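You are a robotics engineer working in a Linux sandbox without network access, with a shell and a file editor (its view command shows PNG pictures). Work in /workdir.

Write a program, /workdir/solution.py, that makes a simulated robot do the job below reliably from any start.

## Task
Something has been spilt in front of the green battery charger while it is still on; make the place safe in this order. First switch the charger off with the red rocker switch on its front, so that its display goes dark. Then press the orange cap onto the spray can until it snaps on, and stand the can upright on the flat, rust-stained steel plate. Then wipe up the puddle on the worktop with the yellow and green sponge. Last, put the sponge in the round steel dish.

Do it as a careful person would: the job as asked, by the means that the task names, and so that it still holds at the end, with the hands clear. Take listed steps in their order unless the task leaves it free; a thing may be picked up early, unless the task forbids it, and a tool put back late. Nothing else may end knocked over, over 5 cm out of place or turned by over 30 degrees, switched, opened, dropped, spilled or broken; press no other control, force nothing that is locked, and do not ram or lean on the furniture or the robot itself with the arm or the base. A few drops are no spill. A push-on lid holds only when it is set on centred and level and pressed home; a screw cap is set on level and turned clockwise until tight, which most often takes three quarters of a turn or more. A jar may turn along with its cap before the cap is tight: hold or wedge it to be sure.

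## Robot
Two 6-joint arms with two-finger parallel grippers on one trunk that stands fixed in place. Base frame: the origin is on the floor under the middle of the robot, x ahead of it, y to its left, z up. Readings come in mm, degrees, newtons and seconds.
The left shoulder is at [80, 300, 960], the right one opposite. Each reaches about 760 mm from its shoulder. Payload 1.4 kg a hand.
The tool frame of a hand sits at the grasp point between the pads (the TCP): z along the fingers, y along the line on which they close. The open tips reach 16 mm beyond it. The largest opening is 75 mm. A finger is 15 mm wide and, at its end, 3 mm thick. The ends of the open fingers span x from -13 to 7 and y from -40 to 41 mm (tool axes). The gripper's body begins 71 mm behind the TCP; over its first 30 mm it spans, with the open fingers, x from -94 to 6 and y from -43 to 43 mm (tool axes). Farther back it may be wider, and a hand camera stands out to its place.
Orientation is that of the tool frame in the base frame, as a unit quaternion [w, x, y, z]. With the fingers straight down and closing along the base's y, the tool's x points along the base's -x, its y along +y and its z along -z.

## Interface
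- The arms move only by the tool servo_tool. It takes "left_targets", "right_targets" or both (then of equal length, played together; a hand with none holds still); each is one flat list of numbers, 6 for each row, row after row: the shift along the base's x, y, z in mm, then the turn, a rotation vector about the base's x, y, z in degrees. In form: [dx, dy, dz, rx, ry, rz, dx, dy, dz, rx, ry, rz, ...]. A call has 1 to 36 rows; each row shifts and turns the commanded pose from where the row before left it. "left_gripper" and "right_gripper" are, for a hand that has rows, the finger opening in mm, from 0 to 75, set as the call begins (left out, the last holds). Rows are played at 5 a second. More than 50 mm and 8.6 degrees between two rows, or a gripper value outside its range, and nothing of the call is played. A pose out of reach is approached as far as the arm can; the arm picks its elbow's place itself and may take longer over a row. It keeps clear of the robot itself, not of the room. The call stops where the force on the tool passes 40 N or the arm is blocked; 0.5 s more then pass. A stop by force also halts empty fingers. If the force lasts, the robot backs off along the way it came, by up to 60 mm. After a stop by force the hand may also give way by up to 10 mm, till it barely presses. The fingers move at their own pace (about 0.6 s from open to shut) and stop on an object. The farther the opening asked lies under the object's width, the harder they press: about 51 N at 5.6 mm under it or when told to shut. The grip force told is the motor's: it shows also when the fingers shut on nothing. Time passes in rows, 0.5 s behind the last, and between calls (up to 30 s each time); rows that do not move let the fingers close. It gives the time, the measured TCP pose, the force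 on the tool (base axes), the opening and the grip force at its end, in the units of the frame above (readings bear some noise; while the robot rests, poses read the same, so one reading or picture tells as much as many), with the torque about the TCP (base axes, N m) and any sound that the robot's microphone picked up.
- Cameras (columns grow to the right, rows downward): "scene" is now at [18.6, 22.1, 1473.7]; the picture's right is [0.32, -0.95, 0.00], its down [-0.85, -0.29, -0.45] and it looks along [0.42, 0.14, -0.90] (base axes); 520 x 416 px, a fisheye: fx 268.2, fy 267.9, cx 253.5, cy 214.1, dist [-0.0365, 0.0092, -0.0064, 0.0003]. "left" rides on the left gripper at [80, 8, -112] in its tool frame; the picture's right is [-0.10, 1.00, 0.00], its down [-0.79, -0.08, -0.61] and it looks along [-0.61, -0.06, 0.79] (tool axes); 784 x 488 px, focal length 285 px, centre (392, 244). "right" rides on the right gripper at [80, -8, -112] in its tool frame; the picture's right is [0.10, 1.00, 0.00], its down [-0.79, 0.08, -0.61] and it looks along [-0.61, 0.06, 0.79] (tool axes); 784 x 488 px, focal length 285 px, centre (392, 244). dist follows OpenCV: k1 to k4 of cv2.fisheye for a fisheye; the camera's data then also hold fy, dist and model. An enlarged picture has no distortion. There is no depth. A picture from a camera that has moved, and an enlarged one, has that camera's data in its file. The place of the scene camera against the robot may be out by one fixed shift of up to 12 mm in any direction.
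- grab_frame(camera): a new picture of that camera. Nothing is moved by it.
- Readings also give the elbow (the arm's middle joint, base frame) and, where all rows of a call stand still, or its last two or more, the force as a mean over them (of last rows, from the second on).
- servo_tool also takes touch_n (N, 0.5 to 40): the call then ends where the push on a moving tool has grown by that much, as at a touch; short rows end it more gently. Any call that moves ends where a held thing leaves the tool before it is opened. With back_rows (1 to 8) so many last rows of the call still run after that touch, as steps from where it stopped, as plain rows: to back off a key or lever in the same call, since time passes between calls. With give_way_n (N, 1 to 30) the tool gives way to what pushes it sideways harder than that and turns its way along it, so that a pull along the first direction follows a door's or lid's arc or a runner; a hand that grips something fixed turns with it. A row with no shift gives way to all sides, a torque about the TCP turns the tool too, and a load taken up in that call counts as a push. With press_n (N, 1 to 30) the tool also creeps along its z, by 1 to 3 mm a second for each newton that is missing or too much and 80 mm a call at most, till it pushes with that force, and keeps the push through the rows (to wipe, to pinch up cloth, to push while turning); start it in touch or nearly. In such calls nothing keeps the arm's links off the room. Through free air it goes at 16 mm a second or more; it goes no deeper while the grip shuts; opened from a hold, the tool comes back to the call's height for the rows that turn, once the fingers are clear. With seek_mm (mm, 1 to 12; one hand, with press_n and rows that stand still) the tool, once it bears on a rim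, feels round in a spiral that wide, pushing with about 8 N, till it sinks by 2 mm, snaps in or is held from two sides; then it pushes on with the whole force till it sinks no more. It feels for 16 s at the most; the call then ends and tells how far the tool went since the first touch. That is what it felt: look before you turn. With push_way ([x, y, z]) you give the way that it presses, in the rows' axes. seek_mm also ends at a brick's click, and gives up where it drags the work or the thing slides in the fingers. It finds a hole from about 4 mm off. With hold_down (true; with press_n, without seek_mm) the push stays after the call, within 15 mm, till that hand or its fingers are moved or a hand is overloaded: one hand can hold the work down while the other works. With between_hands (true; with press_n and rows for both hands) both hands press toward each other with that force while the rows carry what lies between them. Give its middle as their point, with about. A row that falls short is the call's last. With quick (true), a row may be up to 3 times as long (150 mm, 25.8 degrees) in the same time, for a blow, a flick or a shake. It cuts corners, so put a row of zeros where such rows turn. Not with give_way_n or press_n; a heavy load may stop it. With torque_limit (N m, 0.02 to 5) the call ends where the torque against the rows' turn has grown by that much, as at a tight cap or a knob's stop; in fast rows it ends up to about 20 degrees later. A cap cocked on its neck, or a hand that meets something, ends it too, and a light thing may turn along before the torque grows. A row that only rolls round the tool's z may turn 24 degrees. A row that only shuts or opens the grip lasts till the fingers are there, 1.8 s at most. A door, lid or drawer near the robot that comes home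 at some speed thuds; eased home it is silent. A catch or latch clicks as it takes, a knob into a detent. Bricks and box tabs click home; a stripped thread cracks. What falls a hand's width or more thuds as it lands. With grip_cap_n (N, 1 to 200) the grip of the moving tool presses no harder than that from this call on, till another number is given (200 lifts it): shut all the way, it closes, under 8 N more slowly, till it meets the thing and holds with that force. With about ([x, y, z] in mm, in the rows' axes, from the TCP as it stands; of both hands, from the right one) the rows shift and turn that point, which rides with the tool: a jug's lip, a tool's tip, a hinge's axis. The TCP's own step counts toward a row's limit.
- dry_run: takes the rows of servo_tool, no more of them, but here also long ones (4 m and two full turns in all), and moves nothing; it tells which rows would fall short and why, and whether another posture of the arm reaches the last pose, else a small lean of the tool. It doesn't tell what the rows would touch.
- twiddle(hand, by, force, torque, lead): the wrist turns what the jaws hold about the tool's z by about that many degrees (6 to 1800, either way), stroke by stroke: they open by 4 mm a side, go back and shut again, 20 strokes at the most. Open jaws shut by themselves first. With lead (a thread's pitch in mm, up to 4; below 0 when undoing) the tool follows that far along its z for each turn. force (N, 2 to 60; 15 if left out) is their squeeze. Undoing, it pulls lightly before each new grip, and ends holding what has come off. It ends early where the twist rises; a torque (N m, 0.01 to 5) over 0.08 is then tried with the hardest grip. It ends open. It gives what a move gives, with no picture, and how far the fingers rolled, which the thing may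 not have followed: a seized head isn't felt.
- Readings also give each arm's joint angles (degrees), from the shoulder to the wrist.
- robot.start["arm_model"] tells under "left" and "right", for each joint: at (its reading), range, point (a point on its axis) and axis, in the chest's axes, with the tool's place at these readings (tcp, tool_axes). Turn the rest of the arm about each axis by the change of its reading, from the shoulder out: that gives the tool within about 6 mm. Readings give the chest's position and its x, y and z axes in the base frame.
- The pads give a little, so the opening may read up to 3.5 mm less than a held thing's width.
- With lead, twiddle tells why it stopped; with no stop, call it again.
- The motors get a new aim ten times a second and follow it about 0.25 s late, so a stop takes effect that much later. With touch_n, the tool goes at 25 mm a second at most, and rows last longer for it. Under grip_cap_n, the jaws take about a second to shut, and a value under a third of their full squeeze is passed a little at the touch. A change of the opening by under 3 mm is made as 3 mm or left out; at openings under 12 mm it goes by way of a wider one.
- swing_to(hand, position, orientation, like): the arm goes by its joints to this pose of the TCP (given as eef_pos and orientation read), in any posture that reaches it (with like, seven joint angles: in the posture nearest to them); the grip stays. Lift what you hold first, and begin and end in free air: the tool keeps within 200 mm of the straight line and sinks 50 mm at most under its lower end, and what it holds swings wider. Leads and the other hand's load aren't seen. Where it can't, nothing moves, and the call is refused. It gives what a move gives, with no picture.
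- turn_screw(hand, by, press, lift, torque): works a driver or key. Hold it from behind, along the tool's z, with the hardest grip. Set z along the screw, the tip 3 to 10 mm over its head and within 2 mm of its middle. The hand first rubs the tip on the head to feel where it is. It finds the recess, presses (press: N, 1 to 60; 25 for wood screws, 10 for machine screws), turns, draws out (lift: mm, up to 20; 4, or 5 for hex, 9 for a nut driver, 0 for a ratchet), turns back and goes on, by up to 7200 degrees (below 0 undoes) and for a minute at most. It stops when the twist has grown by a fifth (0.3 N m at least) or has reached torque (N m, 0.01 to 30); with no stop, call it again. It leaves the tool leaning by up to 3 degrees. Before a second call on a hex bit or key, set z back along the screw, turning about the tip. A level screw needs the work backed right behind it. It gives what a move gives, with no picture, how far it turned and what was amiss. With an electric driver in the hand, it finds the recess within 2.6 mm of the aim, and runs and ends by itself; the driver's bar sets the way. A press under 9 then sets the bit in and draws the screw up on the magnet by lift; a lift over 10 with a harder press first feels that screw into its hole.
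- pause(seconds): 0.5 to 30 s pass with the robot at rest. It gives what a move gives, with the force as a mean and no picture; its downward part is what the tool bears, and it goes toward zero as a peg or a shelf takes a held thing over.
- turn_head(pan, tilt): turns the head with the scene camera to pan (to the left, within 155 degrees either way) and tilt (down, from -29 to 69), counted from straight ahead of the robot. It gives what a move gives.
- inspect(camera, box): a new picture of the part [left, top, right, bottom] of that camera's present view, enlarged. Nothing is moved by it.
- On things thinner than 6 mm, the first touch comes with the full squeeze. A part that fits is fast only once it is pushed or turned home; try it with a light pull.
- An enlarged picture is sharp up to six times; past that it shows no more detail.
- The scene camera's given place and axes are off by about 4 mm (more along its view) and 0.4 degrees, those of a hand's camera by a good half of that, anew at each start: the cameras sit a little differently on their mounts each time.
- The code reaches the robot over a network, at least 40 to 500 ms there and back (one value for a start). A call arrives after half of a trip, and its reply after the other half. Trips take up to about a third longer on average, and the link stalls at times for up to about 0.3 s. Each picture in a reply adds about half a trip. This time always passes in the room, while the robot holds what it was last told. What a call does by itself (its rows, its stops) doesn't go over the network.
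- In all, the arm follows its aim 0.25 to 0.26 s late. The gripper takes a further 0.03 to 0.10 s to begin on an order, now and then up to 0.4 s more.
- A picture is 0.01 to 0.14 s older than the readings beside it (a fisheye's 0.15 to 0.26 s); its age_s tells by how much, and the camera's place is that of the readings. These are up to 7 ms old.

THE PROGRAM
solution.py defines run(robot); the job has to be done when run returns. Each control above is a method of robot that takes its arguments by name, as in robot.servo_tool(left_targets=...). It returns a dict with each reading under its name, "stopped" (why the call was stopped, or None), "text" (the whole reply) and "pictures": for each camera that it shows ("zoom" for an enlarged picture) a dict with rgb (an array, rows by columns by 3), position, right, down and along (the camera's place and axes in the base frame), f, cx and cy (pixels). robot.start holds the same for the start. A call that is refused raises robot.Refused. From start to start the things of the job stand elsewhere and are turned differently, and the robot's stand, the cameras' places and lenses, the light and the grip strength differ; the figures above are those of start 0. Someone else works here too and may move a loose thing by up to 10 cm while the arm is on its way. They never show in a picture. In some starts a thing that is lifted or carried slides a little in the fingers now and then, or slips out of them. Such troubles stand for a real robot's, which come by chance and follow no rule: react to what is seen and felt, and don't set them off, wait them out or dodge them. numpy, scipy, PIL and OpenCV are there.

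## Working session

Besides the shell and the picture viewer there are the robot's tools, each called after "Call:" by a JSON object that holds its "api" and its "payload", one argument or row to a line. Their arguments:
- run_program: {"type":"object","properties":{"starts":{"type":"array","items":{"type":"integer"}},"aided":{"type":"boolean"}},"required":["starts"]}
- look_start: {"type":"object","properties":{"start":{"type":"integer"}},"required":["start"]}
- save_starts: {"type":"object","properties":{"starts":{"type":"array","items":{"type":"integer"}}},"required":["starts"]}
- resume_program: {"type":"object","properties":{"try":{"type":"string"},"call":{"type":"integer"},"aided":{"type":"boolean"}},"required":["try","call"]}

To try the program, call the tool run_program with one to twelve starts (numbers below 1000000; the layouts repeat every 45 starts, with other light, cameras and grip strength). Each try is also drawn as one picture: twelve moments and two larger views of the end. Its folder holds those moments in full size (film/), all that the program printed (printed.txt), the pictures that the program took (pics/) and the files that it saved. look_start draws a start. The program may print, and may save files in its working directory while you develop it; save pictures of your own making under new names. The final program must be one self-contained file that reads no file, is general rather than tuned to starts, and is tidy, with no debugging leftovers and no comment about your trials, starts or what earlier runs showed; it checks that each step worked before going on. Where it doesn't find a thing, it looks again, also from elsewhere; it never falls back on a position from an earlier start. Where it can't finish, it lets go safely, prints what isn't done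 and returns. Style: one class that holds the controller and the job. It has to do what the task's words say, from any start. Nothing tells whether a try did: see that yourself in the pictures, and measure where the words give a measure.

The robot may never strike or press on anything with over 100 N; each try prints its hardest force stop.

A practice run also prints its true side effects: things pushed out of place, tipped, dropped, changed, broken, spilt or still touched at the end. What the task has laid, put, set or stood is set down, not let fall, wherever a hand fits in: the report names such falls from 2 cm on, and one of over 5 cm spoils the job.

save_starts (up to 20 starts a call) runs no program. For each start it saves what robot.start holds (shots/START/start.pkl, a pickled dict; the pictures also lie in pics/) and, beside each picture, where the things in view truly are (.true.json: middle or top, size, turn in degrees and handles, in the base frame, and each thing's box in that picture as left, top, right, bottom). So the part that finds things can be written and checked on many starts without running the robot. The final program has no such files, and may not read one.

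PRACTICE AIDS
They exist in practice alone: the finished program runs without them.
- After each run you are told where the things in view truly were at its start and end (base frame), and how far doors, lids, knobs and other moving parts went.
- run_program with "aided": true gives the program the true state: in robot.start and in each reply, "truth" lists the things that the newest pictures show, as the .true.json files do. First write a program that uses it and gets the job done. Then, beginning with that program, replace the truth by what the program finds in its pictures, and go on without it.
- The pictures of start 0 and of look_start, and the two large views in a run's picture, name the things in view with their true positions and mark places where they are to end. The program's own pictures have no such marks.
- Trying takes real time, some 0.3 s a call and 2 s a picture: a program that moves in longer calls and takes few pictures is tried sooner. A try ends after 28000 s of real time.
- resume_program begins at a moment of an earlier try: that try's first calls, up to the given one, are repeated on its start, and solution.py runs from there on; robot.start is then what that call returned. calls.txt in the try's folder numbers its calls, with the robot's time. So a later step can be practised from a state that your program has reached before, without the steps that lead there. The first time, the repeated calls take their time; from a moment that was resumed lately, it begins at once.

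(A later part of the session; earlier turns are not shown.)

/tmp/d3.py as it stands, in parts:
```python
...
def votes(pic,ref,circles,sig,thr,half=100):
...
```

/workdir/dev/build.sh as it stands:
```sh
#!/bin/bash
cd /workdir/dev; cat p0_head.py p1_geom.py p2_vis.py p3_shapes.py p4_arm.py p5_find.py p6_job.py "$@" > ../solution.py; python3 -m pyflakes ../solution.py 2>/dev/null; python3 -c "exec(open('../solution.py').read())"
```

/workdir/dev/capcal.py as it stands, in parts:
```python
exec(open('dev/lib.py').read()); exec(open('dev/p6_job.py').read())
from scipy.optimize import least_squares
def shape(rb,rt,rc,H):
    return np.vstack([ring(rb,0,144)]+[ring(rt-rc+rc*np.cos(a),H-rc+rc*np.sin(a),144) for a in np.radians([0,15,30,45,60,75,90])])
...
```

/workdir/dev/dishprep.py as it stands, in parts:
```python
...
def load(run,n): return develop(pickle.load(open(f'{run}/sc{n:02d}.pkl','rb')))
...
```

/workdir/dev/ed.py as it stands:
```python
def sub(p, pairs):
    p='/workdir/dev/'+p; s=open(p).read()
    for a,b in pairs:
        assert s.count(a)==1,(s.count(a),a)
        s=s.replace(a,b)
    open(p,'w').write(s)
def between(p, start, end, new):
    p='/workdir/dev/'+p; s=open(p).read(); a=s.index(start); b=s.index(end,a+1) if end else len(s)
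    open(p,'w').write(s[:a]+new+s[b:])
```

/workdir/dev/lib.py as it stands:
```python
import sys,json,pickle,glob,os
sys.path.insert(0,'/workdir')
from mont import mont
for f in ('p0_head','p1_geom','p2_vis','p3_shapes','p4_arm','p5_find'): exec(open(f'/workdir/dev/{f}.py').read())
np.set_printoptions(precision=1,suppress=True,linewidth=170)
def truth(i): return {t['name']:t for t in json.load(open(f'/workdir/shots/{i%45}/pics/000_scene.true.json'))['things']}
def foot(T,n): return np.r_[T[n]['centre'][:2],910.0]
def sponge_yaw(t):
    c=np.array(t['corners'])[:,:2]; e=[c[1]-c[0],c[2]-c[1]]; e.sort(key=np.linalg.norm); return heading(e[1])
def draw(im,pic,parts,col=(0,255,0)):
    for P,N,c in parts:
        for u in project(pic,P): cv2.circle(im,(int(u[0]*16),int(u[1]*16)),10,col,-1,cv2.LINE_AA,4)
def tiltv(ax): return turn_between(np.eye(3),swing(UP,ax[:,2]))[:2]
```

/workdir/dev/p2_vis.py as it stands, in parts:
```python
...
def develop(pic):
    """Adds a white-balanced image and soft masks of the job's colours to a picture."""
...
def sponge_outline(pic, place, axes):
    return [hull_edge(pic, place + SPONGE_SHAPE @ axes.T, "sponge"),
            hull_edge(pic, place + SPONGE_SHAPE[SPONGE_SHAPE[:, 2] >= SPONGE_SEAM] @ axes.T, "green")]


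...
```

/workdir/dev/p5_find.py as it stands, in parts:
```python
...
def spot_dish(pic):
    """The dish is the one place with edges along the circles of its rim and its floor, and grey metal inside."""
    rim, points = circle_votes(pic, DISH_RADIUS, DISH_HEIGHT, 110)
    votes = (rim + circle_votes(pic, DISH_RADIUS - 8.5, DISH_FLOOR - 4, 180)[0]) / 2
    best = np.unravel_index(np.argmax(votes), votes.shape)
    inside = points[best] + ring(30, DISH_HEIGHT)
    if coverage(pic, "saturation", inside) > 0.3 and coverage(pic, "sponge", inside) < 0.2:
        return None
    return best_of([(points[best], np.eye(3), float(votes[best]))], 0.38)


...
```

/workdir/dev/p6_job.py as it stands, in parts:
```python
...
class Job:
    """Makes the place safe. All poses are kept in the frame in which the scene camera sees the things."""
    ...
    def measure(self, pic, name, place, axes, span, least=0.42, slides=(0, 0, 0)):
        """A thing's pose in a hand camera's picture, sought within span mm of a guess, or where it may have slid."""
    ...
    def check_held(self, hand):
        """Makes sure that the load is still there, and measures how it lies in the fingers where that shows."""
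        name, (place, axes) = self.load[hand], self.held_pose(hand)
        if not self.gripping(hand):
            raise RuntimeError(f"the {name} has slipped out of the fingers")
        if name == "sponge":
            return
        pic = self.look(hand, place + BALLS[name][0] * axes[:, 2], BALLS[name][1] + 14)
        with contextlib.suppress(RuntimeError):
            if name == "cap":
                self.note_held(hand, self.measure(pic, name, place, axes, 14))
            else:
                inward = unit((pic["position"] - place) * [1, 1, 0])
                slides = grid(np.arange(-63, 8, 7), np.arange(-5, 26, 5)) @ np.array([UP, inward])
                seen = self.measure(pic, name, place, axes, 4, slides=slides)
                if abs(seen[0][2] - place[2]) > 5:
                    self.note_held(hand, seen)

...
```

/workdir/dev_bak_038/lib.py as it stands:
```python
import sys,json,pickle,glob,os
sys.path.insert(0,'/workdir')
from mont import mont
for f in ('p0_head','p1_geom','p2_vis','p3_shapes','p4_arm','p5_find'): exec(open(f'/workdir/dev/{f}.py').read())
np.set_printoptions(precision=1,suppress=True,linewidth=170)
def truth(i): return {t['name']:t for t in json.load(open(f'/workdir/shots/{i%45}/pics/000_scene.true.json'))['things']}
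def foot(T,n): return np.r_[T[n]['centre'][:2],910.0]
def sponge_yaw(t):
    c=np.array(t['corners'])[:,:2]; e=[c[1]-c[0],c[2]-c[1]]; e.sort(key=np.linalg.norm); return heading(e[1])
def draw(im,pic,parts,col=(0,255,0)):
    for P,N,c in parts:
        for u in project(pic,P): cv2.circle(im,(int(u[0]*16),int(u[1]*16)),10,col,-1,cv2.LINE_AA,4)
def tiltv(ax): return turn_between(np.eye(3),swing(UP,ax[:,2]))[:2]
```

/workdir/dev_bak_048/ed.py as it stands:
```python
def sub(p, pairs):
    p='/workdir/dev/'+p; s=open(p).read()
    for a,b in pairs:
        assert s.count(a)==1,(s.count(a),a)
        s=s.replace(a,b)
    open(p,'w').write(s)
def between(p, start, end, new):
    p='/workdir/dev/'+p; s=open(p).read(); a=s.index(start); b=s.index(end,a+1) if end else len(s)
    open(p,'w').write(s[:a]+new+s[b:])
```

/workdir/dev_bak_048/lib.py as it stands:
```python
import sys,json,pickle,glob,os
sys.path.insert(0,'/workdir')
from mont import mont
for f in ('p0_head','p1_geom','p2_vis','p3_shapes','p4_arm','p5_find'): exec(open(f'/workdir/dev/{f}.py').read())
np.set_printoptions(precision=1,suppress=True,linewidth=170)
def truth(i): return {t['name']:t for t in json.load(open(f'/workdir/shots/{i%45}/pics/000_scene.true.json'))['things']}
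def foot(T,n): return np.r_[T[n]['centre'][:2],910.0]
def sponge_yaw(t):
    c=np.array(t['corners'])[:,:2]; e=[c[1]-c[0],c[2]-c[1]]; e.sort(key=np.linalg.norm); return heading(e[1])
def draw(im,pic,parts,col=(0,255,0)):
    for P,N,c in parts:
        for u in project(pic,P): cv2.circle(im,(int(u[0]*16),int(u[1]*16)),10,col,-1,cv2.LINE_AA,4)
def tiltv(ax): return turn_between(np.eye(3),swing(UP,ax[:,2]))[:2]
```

```bash
cd /workdir; python3 - <<'E'
exec(open('dev/ed.py').read())
sub('p5_find.py',[('float(votes[best]))], 0.38)','float(votes[best]))], 0.33)')])
sub('p6_job.py',[('if abs(seen[0][2] - place[2]) > 5:','if not -5 < seen[0][2] - place[2] < 8:')])
E
grep -h "cappedcan stand_can/carry_can" runs/050_start*/log.txt | awk '{print $5,$6,$7,$NF}' | tr -d '[]' | sort -k3 -n | awk 'NR<8 || NR>70' ; grep -h "fit.*sponge" runs/04[45]_start*/log.txt runs/050_start*/log.txt | awk '{for(i=1;i<NF;i++) if($i=="share") print $(i+1)}' | sort -n | head -20 | tr '\n' ' '; grep -h "fit.*_can \|fit.*rocker\|fit.*charger" runs/04[45]_start*/log.txt runs/050_start*/log.txt | awk '{for(i=1;i<NF;i++) if($i=="share") print $(i+1),$1}' | sort -n | head -20 | tr '\n' ' '
```

```text
-0.1 2.4 rot 0.68
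-0.1 2.5 rot 0.68
-0.2 0.7 rot 0.65
-0.2 2.5 rot 0.71
-0.2 3.1 rot 0.57
-0.3 -15.4 rot 0.97
-0.3 0.5 rot 0.55
1.3 1.1 rot 0.63
1.3 1.1 rot 0.64
1.3 2.3 rot 0.55
1.3 2.7 rot 0.54
1.4 1.3 rot 0.62
1.5 1. rot 0.62
1.5 1. rot 0.68
1.5 1.3 rot 0.64
1.6 0.7 rot 0.78
1.6 1.3 rot 0.63
1.7 1.1 rot 0.67
1.9 1.3 rot 0.66
2.1 0.8 rot 0.79
2.1 1.3 rot 0.70
2.2 1.6 rot 0.58
2.5 -3. rot 0.61
2.7 -3.2 rot 0.57
2.8 2.1 rot 0.64
2.9 2.1 rot 0.65
3.2 3.9 rot 0.55
3.2 4.1 rot 0.51
0.25 0.38 0.50 0.50 0.57 0.59 0.60 0.67 0.69 0.70 0.72 0.73 0.74 0.74 0.77 0.77 0.77 0.77 0.78 0.78 0.43 fit39_cappedcan 0.45 fit45_cappedcan 0.45 fit47_cappedcan 0.47 fit40_cappedcan 0.47 fit43_cappedcan 0.47 fit44_cappedcan 0.48 fit38_cappedcan 0.48 fit40_cappedcan 0.48 fit41_cappedcan 0.48 fit42_cappedcan 0.50 fit38_cappedcan 0.50 fit39_cappedcan 0.50 fit41_cappedcan 0.51 fit42_cappedcan 0.51 fit44_cappedcan 0.52 fit41_cappedcan 0.52 fit46_cappedcan 0.53 fit37_cappedcan 0.53 fit42_cappedcan 0.53 fit43_cappedcan 
```

```bash
cd /workdir; cat > /tmp/s1.py <<'E'
exec(open('dev/lib.py').read()); exec(open('dev/p6_job.py').read())
_fit=fit; last=[None]
def fit(*a,**k):
    last[0]=_fit(*a,**k); return last[0]
R=[]
for f in sorted(glob.glob('runs/04[45]_start*/fit*_sponge.pkl')+glob.glob('runs/050_start*/fit*_sponge.pkl')):
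    pic,name,p,a,ar,kw=pickle.load(open(f,'rb'))
    try: Job.measure(None,develop(pic),name,p,a,*ar,**kw)
    except RuntimeError: pass
    R.append((last[0][2],f,last[0],pic,p))
R.sort(key=lambda r:r[0]); ims=[]
for sh,f,o,pic,p in R[:6]:
    print(f,round(sh,2),o[0]-p); im=pic['rgb'][...,::-1].copy(); draw(im,pic,sponge_outline(pic,*o[:2]),(0,0,255))
    ims.append(cv2.resize(cv2.copyMakeBorder(im,0,488-im.shape[0],0,784-im.shape[1],0)[::-1,::-1],None,fx=0.66,fy=0.66,interpolation=cv2.INTER_AREA))
cv2.imwrite('v/m1.png',np.vstack([np.hstack(ims[:3]),np.hstack(ims[3:])]))
E
python3 /tmp/s1.py; grep -n "SURVEY\|fit.*sponge\|TROUBLE" runs/045_start139/log.txt | tail -12 | cut -c1-220
```

```text
runs/045_start139/fit58_sponge.pkl 0.26 [-39.  -24.9  14.6]
runs/045_start139/fit63_sponge.pkl 0.57 [-7.2 12.4  3.2]
runs/045_start141/fit58_sponge.pkl 0.67 [1.8 7.6 0.6]
runs/045_start138/fit66_sponge.pkl 0.72 [ 0.7  2.6 -2.6]
runs/050_start152/fit66_sponge.pkl 0.73 [-3.5  6.2 -2.8]
runs/050_start153/fit57_sponge.pkl 0.77 [-7.   0.1  0.2]
117:SURVEY sc61 472.0 sponge [496.5 -228.5] 100; charger [764.6 237.] -1; capped can [595.1 373.9] 0; plate [587. 365.7] 1; dish [697.5 -316.] 0;
121:fit63_sponge grasp_sponge/sight d [-7.2 12.4 3.2] rot [1.9 -3.5 -1.4] share 0.57 shift [12.9 -9.3 -3.1] skew [-1.9 3.6 0. ]
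124:fit65_sponge grasp_sponge/sight d [1.2 -2.4 -1.4] rot [-0.7 -0. -0.3] share 0.81 shift [11.7 -7.4 -2. ] skew [-1.3 3.6 0. ]
127:fit67_sponge grasp_sponge/sight d [-0. 0. -0.2] rot [-0.1 -0. -0.] share 0.80 shift [11.8 -7.5 -1.8] skew [-1.2 3.6 0. ]
138:SURVEY sc70 472.0 sponge [543.8 -231.8] 131; charger [764.7 237.] -2; capped can [595.4 374.2] 0; plate [587. 365.7] 1; dish [697.5 -316.] 0;
142:fit72_sponge grasp_sponge/sight d [-4.9 4.7 2.1] rot [1.2 0.3 -1.5] share 0.84 shift [ 16.3 -10.4 -4.4] skew [-2.4 3.3 -0. ]
145:fit74_sponge grasp_sponge/sight d [1.5 -2.5 -0.2] rot [0.3 0.4 -0.6] share 0.83 shift [14.3 -7.6 -4.2] skew [-2.7 2.9 -0. ]
148:fit76_sponge grasp_sponge/sight d [0.3 0.2 -0.2] rot [-0.1 0. 0.] share 0.82 shift [14. -7.8 -3.9] skew [-2.7 2.9 -0. ]
155:SURVEY sc80 472.0 charger [761. 235.] 0; capped can [595.2 374.] 0; plate [587. 365.7] 1; dish [699. -314.5] 0;
162:SURVEY sc86 472.0 charger [764.6 237.] -1; capped can [595. 373.9] 0; plate [587.1 365.7] 1; dish [699. -314.5] 0;
166:SURVEY sc91 472.0 charger [764.6 237.] -1; capped can [595.1 373.9] 0; plate [587. 365.7] 1; dish [699. -314.5] 0;
175:SURVEY sc95 472.0 charger [764.7 237.] -1; capped can [595. 373.8] 0; plate [587.1 365.7] 1; sponge [720.4 -324.4] 180; dish [696. -314.5] 0;
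```

View /workdir/v/m1.png

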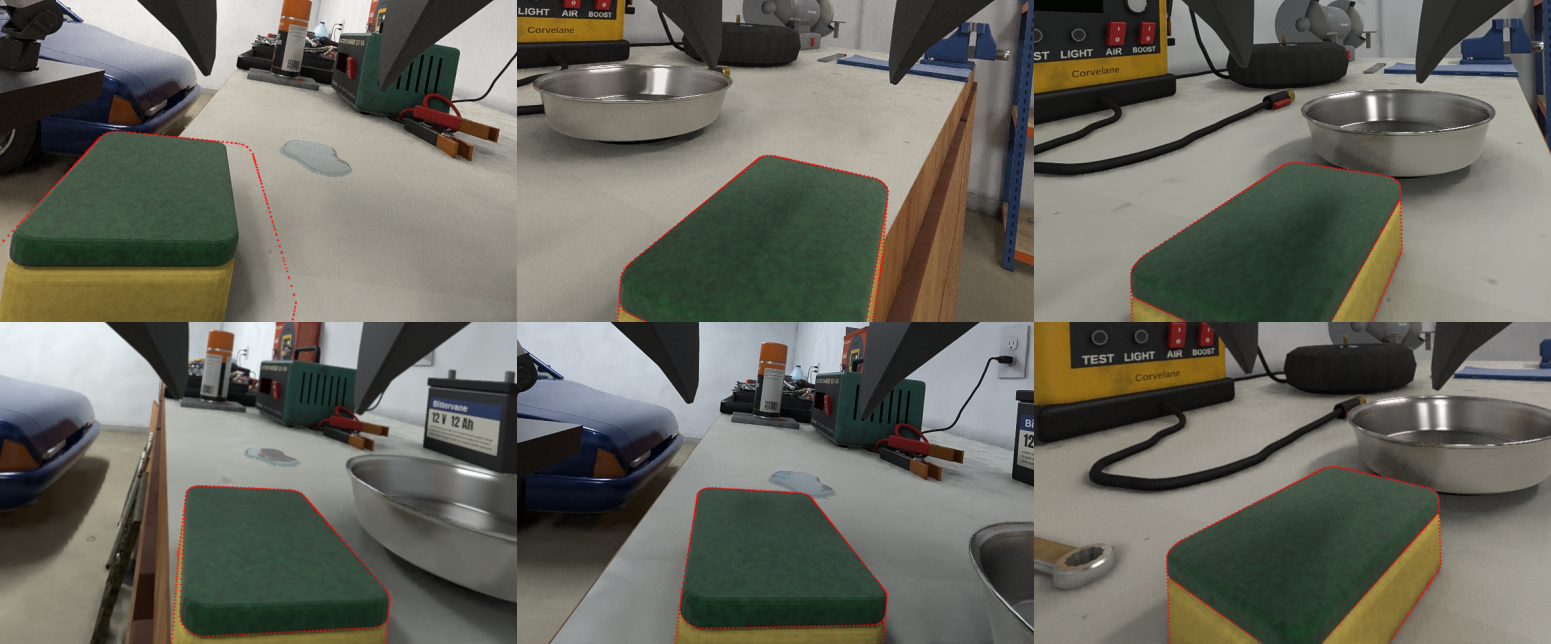

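```bash
cd /workdir && ls dev && wc -l dev/p*.py && cat dev/build.sh
```

```text
an1.py
an10.py
an11.py
an12.py
an13.py
an14.py
an15.py
an16.py
an17.py
an18.py
an19.py
an2.py
an20.py
an21.py
an22.py
an23.py
an24.py
an25.py
an26.py
an27.py
an28.py
an29.py
an3.py
an30.py
an31.py
an32.py
an33.py
an34.py
an35.py
an4.py
an40.py
an41.py
an42.py
an43.py
an44.py
an45.py
an46.py
an47.py
an48.py
an48b.py
an48c.py
an49.py
an5.py
an50.py
an51.py
an6.py
an7.py
an8.py
an9.py
base.py
build.sh
capcal.py
capev.py
capset.pkl
capset.py
capshow.py
cmp.py
dbg.py
dishprep.py
dishset.pkl
dishset.py
e1.py
e10.py
e2.py
e3.py
e4.py
e5.py
e6.py
e7.py
e8.py
e9.py
ed.py
fake.py
lib.py
old_p6.py
p0_head.py
p1_geom.py
p2_old.py
p2_vis.py
p3_shapes.py
p4_arm.py
p5_find.py
p5_old.py
p6_job.py
probe.py
show.py
sim.py
soft.py
sum.py
   38 dev/p0_head.py
   66 dev/p1_geom.py
  199 dev/p2_old.py
  219 dev/p2_vis.py
   15 dev/p3_shapes.py
  119 dev/p4_arm.py
  148 dev/p5_find.py
  132 dev/p5_old.py
  847 dev/p6_job.py
   19 dev/probe.py
 1802 total
#!/bin/bash
cd /workdir/dev; cat p0_head.py p1_geom.py p2_vis.py p3_shapes.py p4_arm.py p5_find.py p6_job.py "$@" > ../solution.py; python3 -m pyflakes ../solution.py 2>/dev/null; python3 -c "exec(open('../solution.py').read())"
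```

```bash
cd /workdir && cat dev/p0_head.py dev/p1_geom.py dev/p2_vis.py
```

```text
"""Switches the charger off, caps the spray can and stands it on the plate, wipes up the puddle and stows the sponge.

The scene camera finds the things. Close to each, the hand's own camera corrects the hand's pose. The arms are
soft, so a force is exerted by commanding the pose to which the joints would give way under it.
"""
import contextlib
import re

import cv2
import numpy as np
from scipy.ndimage import uniform_filter1d
from scipy.spatial.transform import Rotation

UP = np.array([0.0, 0.0, 1.0])
SIDE = {"left": 1.0, "right": -1.0}
HEAD_POSES = (0, 45), (20, 35), (-20, 35)

# From the wrist to the shoulder: N m per radian, and the degrees by which friction makes a joint trail.
JOINT_STIFFNESS = np.array([10, 10, 10, 80, 80, 80])
JOINT_LAG = np.array([0.25, 0.3, 0.45, 0.45, 0.4, 0.18])
BIAS_LIMIT = np.array([16, 16, 20, 3, 3, 3])

# The things' sizes in mm; heights count from the worktop.
WORKTOP = 910.0
CAP_RADIUS, CAP_HEIGHT, CAP_GRIP, CAP_SEAT = 32.4, 44.6, 29.0, 130.0
CAN_RADIUS, CAN_HEIGHT, BAND_TOP = 32.1, 162.0, 126.0
CAN_GRIP, CAN_LIFT, CAN_WEIGHT = 114.0, 27.0, 1.8
CHARGER_SIZE, ROCKER_PLACE = (150.0, 220.0, 132.0), np.array([-85.0, -60.0, 69.0])
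PLATE_SIZE = (150.0, 110.0, 12.0)
SPONGE_SIZE, SPONGE_SEAM, SPONGE_GRIP = (94.0, 64.0, 32.0), 25.0, 21.0
DISH_RADIUS, DISH_HEIGHT, DISH_FLOOR = 74.0, 42.0, 14.0

# Hue, its spread and the least saturation of each colour.
COLOURS = {"orange": (22, 12, 0.5), "pale orange": (18, 17, 0.15), "red": (-2, 16, 0.4), "teal": (168, 26, 0.18),
           "green": (140, 52, 0.055), "yellow": (51, 16, 0.33), "wood": (29, 16, 0.45),
           "rust": (6, 20, 0.18), "steel": (225, 70, 0.035), "glow": (-10, 22, 0.15)}


# ---------------------------------------------------------------- geometry

def unit(v):
    v = np.asarray(v, float)
    return v / np.maximum(np.linalg.norm(v, axis=-1, keepdims=True), 1e-9)


def turn(vector):
    """Rotation matrix of a rotation vector in degrees."""
    return Rotation.from_rotvec(vector, degrees=True).as_matrix()


def turn_between(old, new):
    """Rotation vector, in degrees, that takes one set of axes to another."""
    return Rotation.from_matrix(new @ old.T).as_rotvec(degrees=True)


def step_between(old, new):
    """The shift and the turn from one pose to another, as one row."""
    return np.r_[new[0] - old[0], turn_between(old[1], new[1])]


def swing(old, new):
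    """The least rotation that takes one direction to another."""
    axis = np.cross(unit(old), unit(new))
    return turn(unit(axis) * np.degrees(np.arctan2(np.linalg.norm(axis), unit(old) @ unit(new))))


def heading(v):
    return float(np.degrees(np.arctan2(v[1], v[0])))


def level(angle):
    """Horizontal unit vector with this heading."""
    return np.array([np.cos(np.radians(angle)), np.sin(np.radians(angle)), 0.0])


def wrap(angle, period=360.0):
    return (angle + period / 2) % period - period / 2


def apart(a, b):
    """Horizontal distance."""
    return float(np.hypot(a[0] - b[0], a[1] - b[1]))


def tool_axes(bearing, lean, roll=0.0):
    """Tool frame whose fingers lean out of straight down towards a bearing."""
    return turn([0, 0, bearing]) @ turn([0, -lean, 0]) @ np.diag([-1.0, 1, -1]) @ turn([0, 0, roll])


def ring(radius, height, count=48):
    angle = np.arange(count) * 2 * np.pi / count
    return np.c_[radius * np.cos(angle), radius * np.sin(angle), np.full(count, float(height))]


def rounded_rectangle(length, width, corner, height):
    arc = ring(corner, height, 24)
    middle = np.sign(ring(1, 0, 24) @ turn([0, 0, 1]).T) * [length / 2 - corner, width / 2 - corner, 0]
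    return arc + middle


def grid(*ranges):
    return np.stack(np.meshgrid(*ranges, indexing="ij"), -1).reshape(-1, len(ranges)).astype(float)


# ---------------------------------------------------------------- pictures

def project(pic, points):
    """Pixels of base frame points, in a plain or a fisheye picture."""
    seen = (np.asarray(points, float) - pic["position"]) @ np.array([pic["right"], pic["down"], pic["along"]]).T
    scale = 1 / np.maximum(seen[..., 2], 1.0)
    if pic.get("model") == "fisheye":
        across = np.maximum(np.hypot(seen[..., 0], seen[..., 1]), 1e-9)
        angle = np.arctan2(across, seen[..., 2])
        scale = angle * np.polyval([*pic["dist"][::-1], 1.0], angle ** 2) / across
    return seen[..., :2] * scale[..., None] * [pic["f"], pic.get("fy", pic["f"])] + [pic["cx"] - 0.5, pic["cy"] - 0.5]


def rays(pic, pixels):
    flat = (np.asarray(pixels, float) - [pic["cx"] - 0.5, pic["cy"] - 0.5]) / pic["f"]
    return unit(flat @ np.array([pic["right"], pic["down"]]) + pic["along"])


def at_height(pic, pixels, height):
    """Where the rays of these pixels meet a level plane."""
    way = rays(pic, pixels)
    return pic["position"] + way * ((height - pic["position"][2]) / way[..., 2:])


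def carried(pic, rotation, shift):
    """The same picture, with its camera's pose told in another frame."""
    return dict(pic, position=rotation @ pic["position"] + shift,
                **{way: rotation @ pic[way] for way in ("right", "down", "along")})


def sample(image, pixels):
    """Image values at fractional pixels; zero outside the picture."""
    flat = np.float32(pixels).reshape(-1, 2)
    padded = np.vstack([flat, np.zeros((-len(flat) % 512, 2), np.float32)]).reshape(-1, 512, 2)
    values = cv2.remap(image, padded, None, cv2.INTER_LINEAR).reshape(-1, *image.shape[2:])
    return values[:len(flat)].reshape(*np.shape(pixels)[:-1], *image.shape[2:])


def in_picture(pic, pixels, margin=0.0):
    size = np.array(pic["rgb"].shape[1::-1])
    return np.all((pixels >= margin) & (pixels <= size - 1 - margin), -1)


def balanced(image):
    """The image with its pale surfaces made grey, whether the light is warm or cold."""
    colours, gains = image[::2, ::2].reshape(-1, 3), np.ones(3, np.float32)
    red, green, blue = np.log(colours + 0.001).T
    bright = (colours.max(1) > 0.3) & (colours.max(1) < 0.97)
    pale = bright & (np.abs(red - blue - 0.1) < 0.4) & (np.abs(green - (red + blue) / 2) < 0.09)
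    for _ in range(3):
        if pale.mean() > 0.03:
            white = np.median(colours[pale], 0)
            gains = white.mean() / white
        pale = bright & (np.min(colours * gains, 1) > 0.8 * np.max(colours * gains, 1))
    return image * gains


def develop(pic):
    """Adds a white-balanced image and soft masks of the job's colours to a picture."""
    image = balanced(cv2.GaussianBlur(np.float32(pic["rgb"]) / 255, (0, 0), 0.9))
    hue, saturation, value = cv2.split(cv2.cvtColor(image, cv2.COLOR_RGB2HSV))
    masks = {}
    for name, (middle, spread, least) in COLOURS.items():
        masks[name] = np.float32(np.clip((spread - np.abs(wrap(hue - middle))) / (0.3 * spread), 0, 1)
                                 * np.clip((saturation - least) / min(least, 0.12), 0, 1)
                                 * np.clip((value - 0.06) / 0.06, 0, 1))
    masks["sponge"] = np.minimum(masks["green"] + masks["yellow"], 1)
    masks["rust"] *= np.clip((0.62 - saturation) / 0.08, 0, 1)
    masks["plate"] = np.minimum(masks["steel"] * (saturation < 0.3) + masks["rust"], 1)
    masks["plate"] *= np.clip((value - 0.15) / 0.1, 0, 1)
    masks["glow"] *= np.clip((value - 0.45) / 0.1, 0, 1)
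    masks["red"] = np.maximum(masks["red"], masks["glow"])
    return dict(pic, image=image, value=value, saturation=saturation, **masks)


def blobs(mask, least):
    """Pixel lists of the patches of a soft mask, the largest first."""
    count, labels, stats, _ = cv2.connectedComponentsWithStats(np.uint8(mask > 0.5))
    order = sorted(range(1, count), key=lambda k: -stats[k, cv2.CC_STAT_AREA])
    return [np.argwhere(labels == k)[:, ::-1] for k in order if stats[k, cv2.CC_STAT_AREA] >= least]


def edge_points(pic, line, colour, middle, spacing=1.5):
    """Evenly spaced points on a 3D polyline, with picture normals that point away from a middle."""
    along = np.r_[0, np.cumsum(np.linalg.norm(np.diff(project(pic, line), axis=0), axis=1))]
    step = spacing * pic["f"] / np.linalg.norm(line[0] - pic["position"])
    marks = np.arange(step / 2, max(along[-1], step), step)
    points, ahead = (np.stack([np.interp(marks + d, along, line[:, k]) for k in range(3)], 1) for d in (0, 0.01))
    pixels = project(pic, points)
    normals = unit(project(pic, ahead) - pixels) @ [[0, 1], [-1, 0]]
    normals *= np.sign(np.sum(normals * (pixels - project(pic, middle))))
    return points, normals, colour


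def hull_edge(pic, points, colour):
    corners = cv2.convexHull(np.float32(project(pic, points)), returnPoints=False)[:, 0]
    return edge_points(pic, points[np.r_[corners, corners[0]]], colour, points.mean(0))


def cap_outline(pic, place, axes):
    """The cap's whole edge, which from near is paled by glare."""
    colour = "pale orange" if apart(pic["position"], place) < 330 else "orange"
    return [hull_edge(pic, place + CAP_SHAPE @ axes.T, colour)]


def rocker_outline(pic, place, axes):
    return [hull_edge(pic, place + ROCKER_SHAPE @ axes.T, "red")]


def charger_outline(pic, place, axes):
    return [hull_edge(pic, place + CHARGER_SHAPE @ axes.T, "teal")]


def charger_side_outline(pic, place, axes):
    return [hull_edge(pic, place + CHARGER_SHAPE[CHARGER_SHAPE[:, 1] > 100] @ axes.T, "teal")]


def plate_outline(pic, place, axes):
    return [hull_edge(pic, place + PLATE_SHAPE @ axes.T, "plate")]


def sponge_outline(pic, place, axes):
    return [hull_edge(pic, place + SPONGE_SHAPE @ axes.T, "sponge"),
            hull_edge(pic, place + SPONGE_SHAPE[SPONGE_SHAPE[:, 2] >= SPONGE_SEAM] @ axes.T, "green")]


def can_outline(pic, place, axes):
    """The upper edge of the label's orange band and the can's flanks."""
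    eye = (pic["position"] - place) @ axes
    facing, half = heading(eye), np.degrees(np.arccos(CAN_RADIUS / max(np.hypot(eye[0], eye[1]), 40)))

    def edge(angles, heights, colour, inner):
        line = np.array([CAN_RADIUS * level(facing + a) + h * UP for a, h in np.broadcast(angles, heights)])
        return edge_points(pic, place + line @ axes.T, colour, place + axes @ (CAN_RADIUS * level(facing) + inner * UP))

    parts = [edge(np.linspace(-0.8, 0.8, 25) * half, BAND_TOP, "orange", 60)]
    for side in (-half, half):
        parts.append(edge(side, [BAND_TOP - 2, BAND_TOP - 11], "orange", BAND_TOP - 6))
        parts.append(edge(side, [BAND_TOP - 13, 6], None, 60))
    return parts


def capped_can_outline(pic, place, axes):
    """The can with its cap's flanks and, as far as they show from that distance, the cap's lower edge and top."""
    (points, normals, colour), *parts = can_outline(pic, place, axes)
    distance = apart(pic["position"], place)
    if distance < 330:
        parts += [(points, normals, colour), (points + (CAP_SEAT - BAND_TOP) * axes[:, 2], -normals, colour)]
    points, normals, colour = cap_outline(pic, place + CAP_SEAT * axes[:, 2], axes)[0]
    height = (points - place) @ axes[:, 2] - CAP_SEAT
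    shown = (height > 2) & ((height < 22) | (distance > 218))
    return parts + [(points[shown], normals[shown], colour)]


def best_shift(pic, parts, shifts, gap):
    """The shift that best puts each edge on a contrast, with its colour, if it has one, inside it only."""
    score, window = np.zeros(len(shifts)), (int(gap) | 1,) * 2
    for points, normals, colour in parts:
        layer = cv2.blur(pic[colour or "value"], window)
        pixels, step = project(pic, points[::2] + shifts[:, None]), gap * normals[::2]
        if colour:
            gain = sample(layer, pixels - step) - sample(layer, pixels + step)
        else:
            contrast = np.abs(sample(layer, pixels - step / 2) - sample(layer, pixels + step / 2))
            gain = 0.12 * np.minimum(contrast / 0.15, 1)
        score += np.sum(gain * in_picture(pic, pixels, gap), 1)
    return shifts[np.argmax(score)]


def find_edges(pic, points, normals, colour, reach):
    """How far along each normal the picture's edge lies, in pixels, and how sure that is."""
    offsets = np.arange(-np.ceil(reach) - 4, np.ceil(reach) + 5)
    pixels = project(pic, points)[:, None] + offsets[:, None] * normals[:, None]
    strip = sample(pic["image"], pixels)
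    change = strip[:, 2:] - strip[:, :-2]
    if colour in ("orange", "pale orange", "red"):
        change = 1.5 * change - 1.25 * change.mean(2, keepdims=True)
    contrast = np.linalg.norm(change, axis=2) / (0.25 + strip[:, 1:-1].max(2))
    before, peak, after = contrast[:, 2:-4], contrast[:, 3:-3], contrast[:, 4:-2]
    score = np.minimum(peak / 0.08, 1 + peak) * ((peak >= before) & (peak > after) & (peak > 0.025))
    if colour:
        mask = sample(pic[colour], pixels)
        score = score * np.clip(mask[:, :-8] - mask[:, 8:], 0, 1)
    score = score * np.exp(-0.5 * (offsets[4:-4] / reach) ** 2) * in_picture(pic, pixels[:, 4:-4], 4)
    best = np.arange(len(points)), np.argmax(score, 1)
    fine = 0.5 * (before[best] - after[best]) / np.minimum(before[best] - 2 * peak[best] + after[best], -1e-6)
    return offsets[4:-4][best[1]] + np.clip(fine, -1, 1), np.minimum(score[best], 1) * (1 if colour else 0.2)


def fit(pic, outline, place, axes, shifts, slack):
    """Fits a thing's outline to a picture, beginning with the best of some shifts.

    slack tells how free each of its three shifts (mm) and turns (degrees) is. An edge without
    a colour counts by its direction only, as print that runs along it may be taken for it.
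    Gives the place, the axes and the share of the coloured edges that the picture bears out.
    """
    pixel = pic["f"] / np.linalg.norm(place - pic["position"])
    place = place + best_shift(pic, outline(pic, place, axes), shifts, 2.5 * pixel)
    moved, share = np.zeros(6), 0.0
    for millimetres in (5, 5, 4, 3, 2, 1.5, 1, 1):
        reach = max(millimetres * pixel, 2.5)
        parts = outline(pic, place, axes)
        points, normals = (np.vstack([part[k] for part in parts]) for k in (0, 1))
        misses, sure = (np.hstack(column) for column in zip(*(find_edges(pic, *part, reach) for part in parts)))
        pixels = project(pic, points)
        nudges = [*np.eye(3), *(np.radians(np.cross(axis, points - place)) for axis in np.eye(3))]
        slopes = np.stack([np.sum((project(pic, points + 0.1 * n) - pixels) * normals, 1) / 0.1 for n in nudges], 1)
        plain = np.repeat(np.diag([part[2] is None for part in parts]), [len(part[0]) for part in parts], 0)
        slopes, prior = np.c_[slopes, pixel * plain], np.diag(1 / np.square([*slack, *[2] * len(parts)]))
        step = np.zeros(len(prior))
        for _ in range(4):
            weights = sure / (1 + ((misses - slopes @ step) / (0.35 * reach)) ** 2) ** 2 / (0.6 * pixel) ** 2
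            step = np.linalg.solve(slopes.T @ (weights[:, None] * slopes) + prior,
                                   slopes.T @ (weights * misses) - prior[:, :6] @ moved)
        place, axes, moved = place + step[:3], turn(step[3:6]) @ axes, moved + step[:6]
        share = np.mean(((np.abs(misses - slopes @ step) < max(pixel, 1.5)) & (sure > 0.15))[~plain.any(1)])
    return place, axes, float(share)
```

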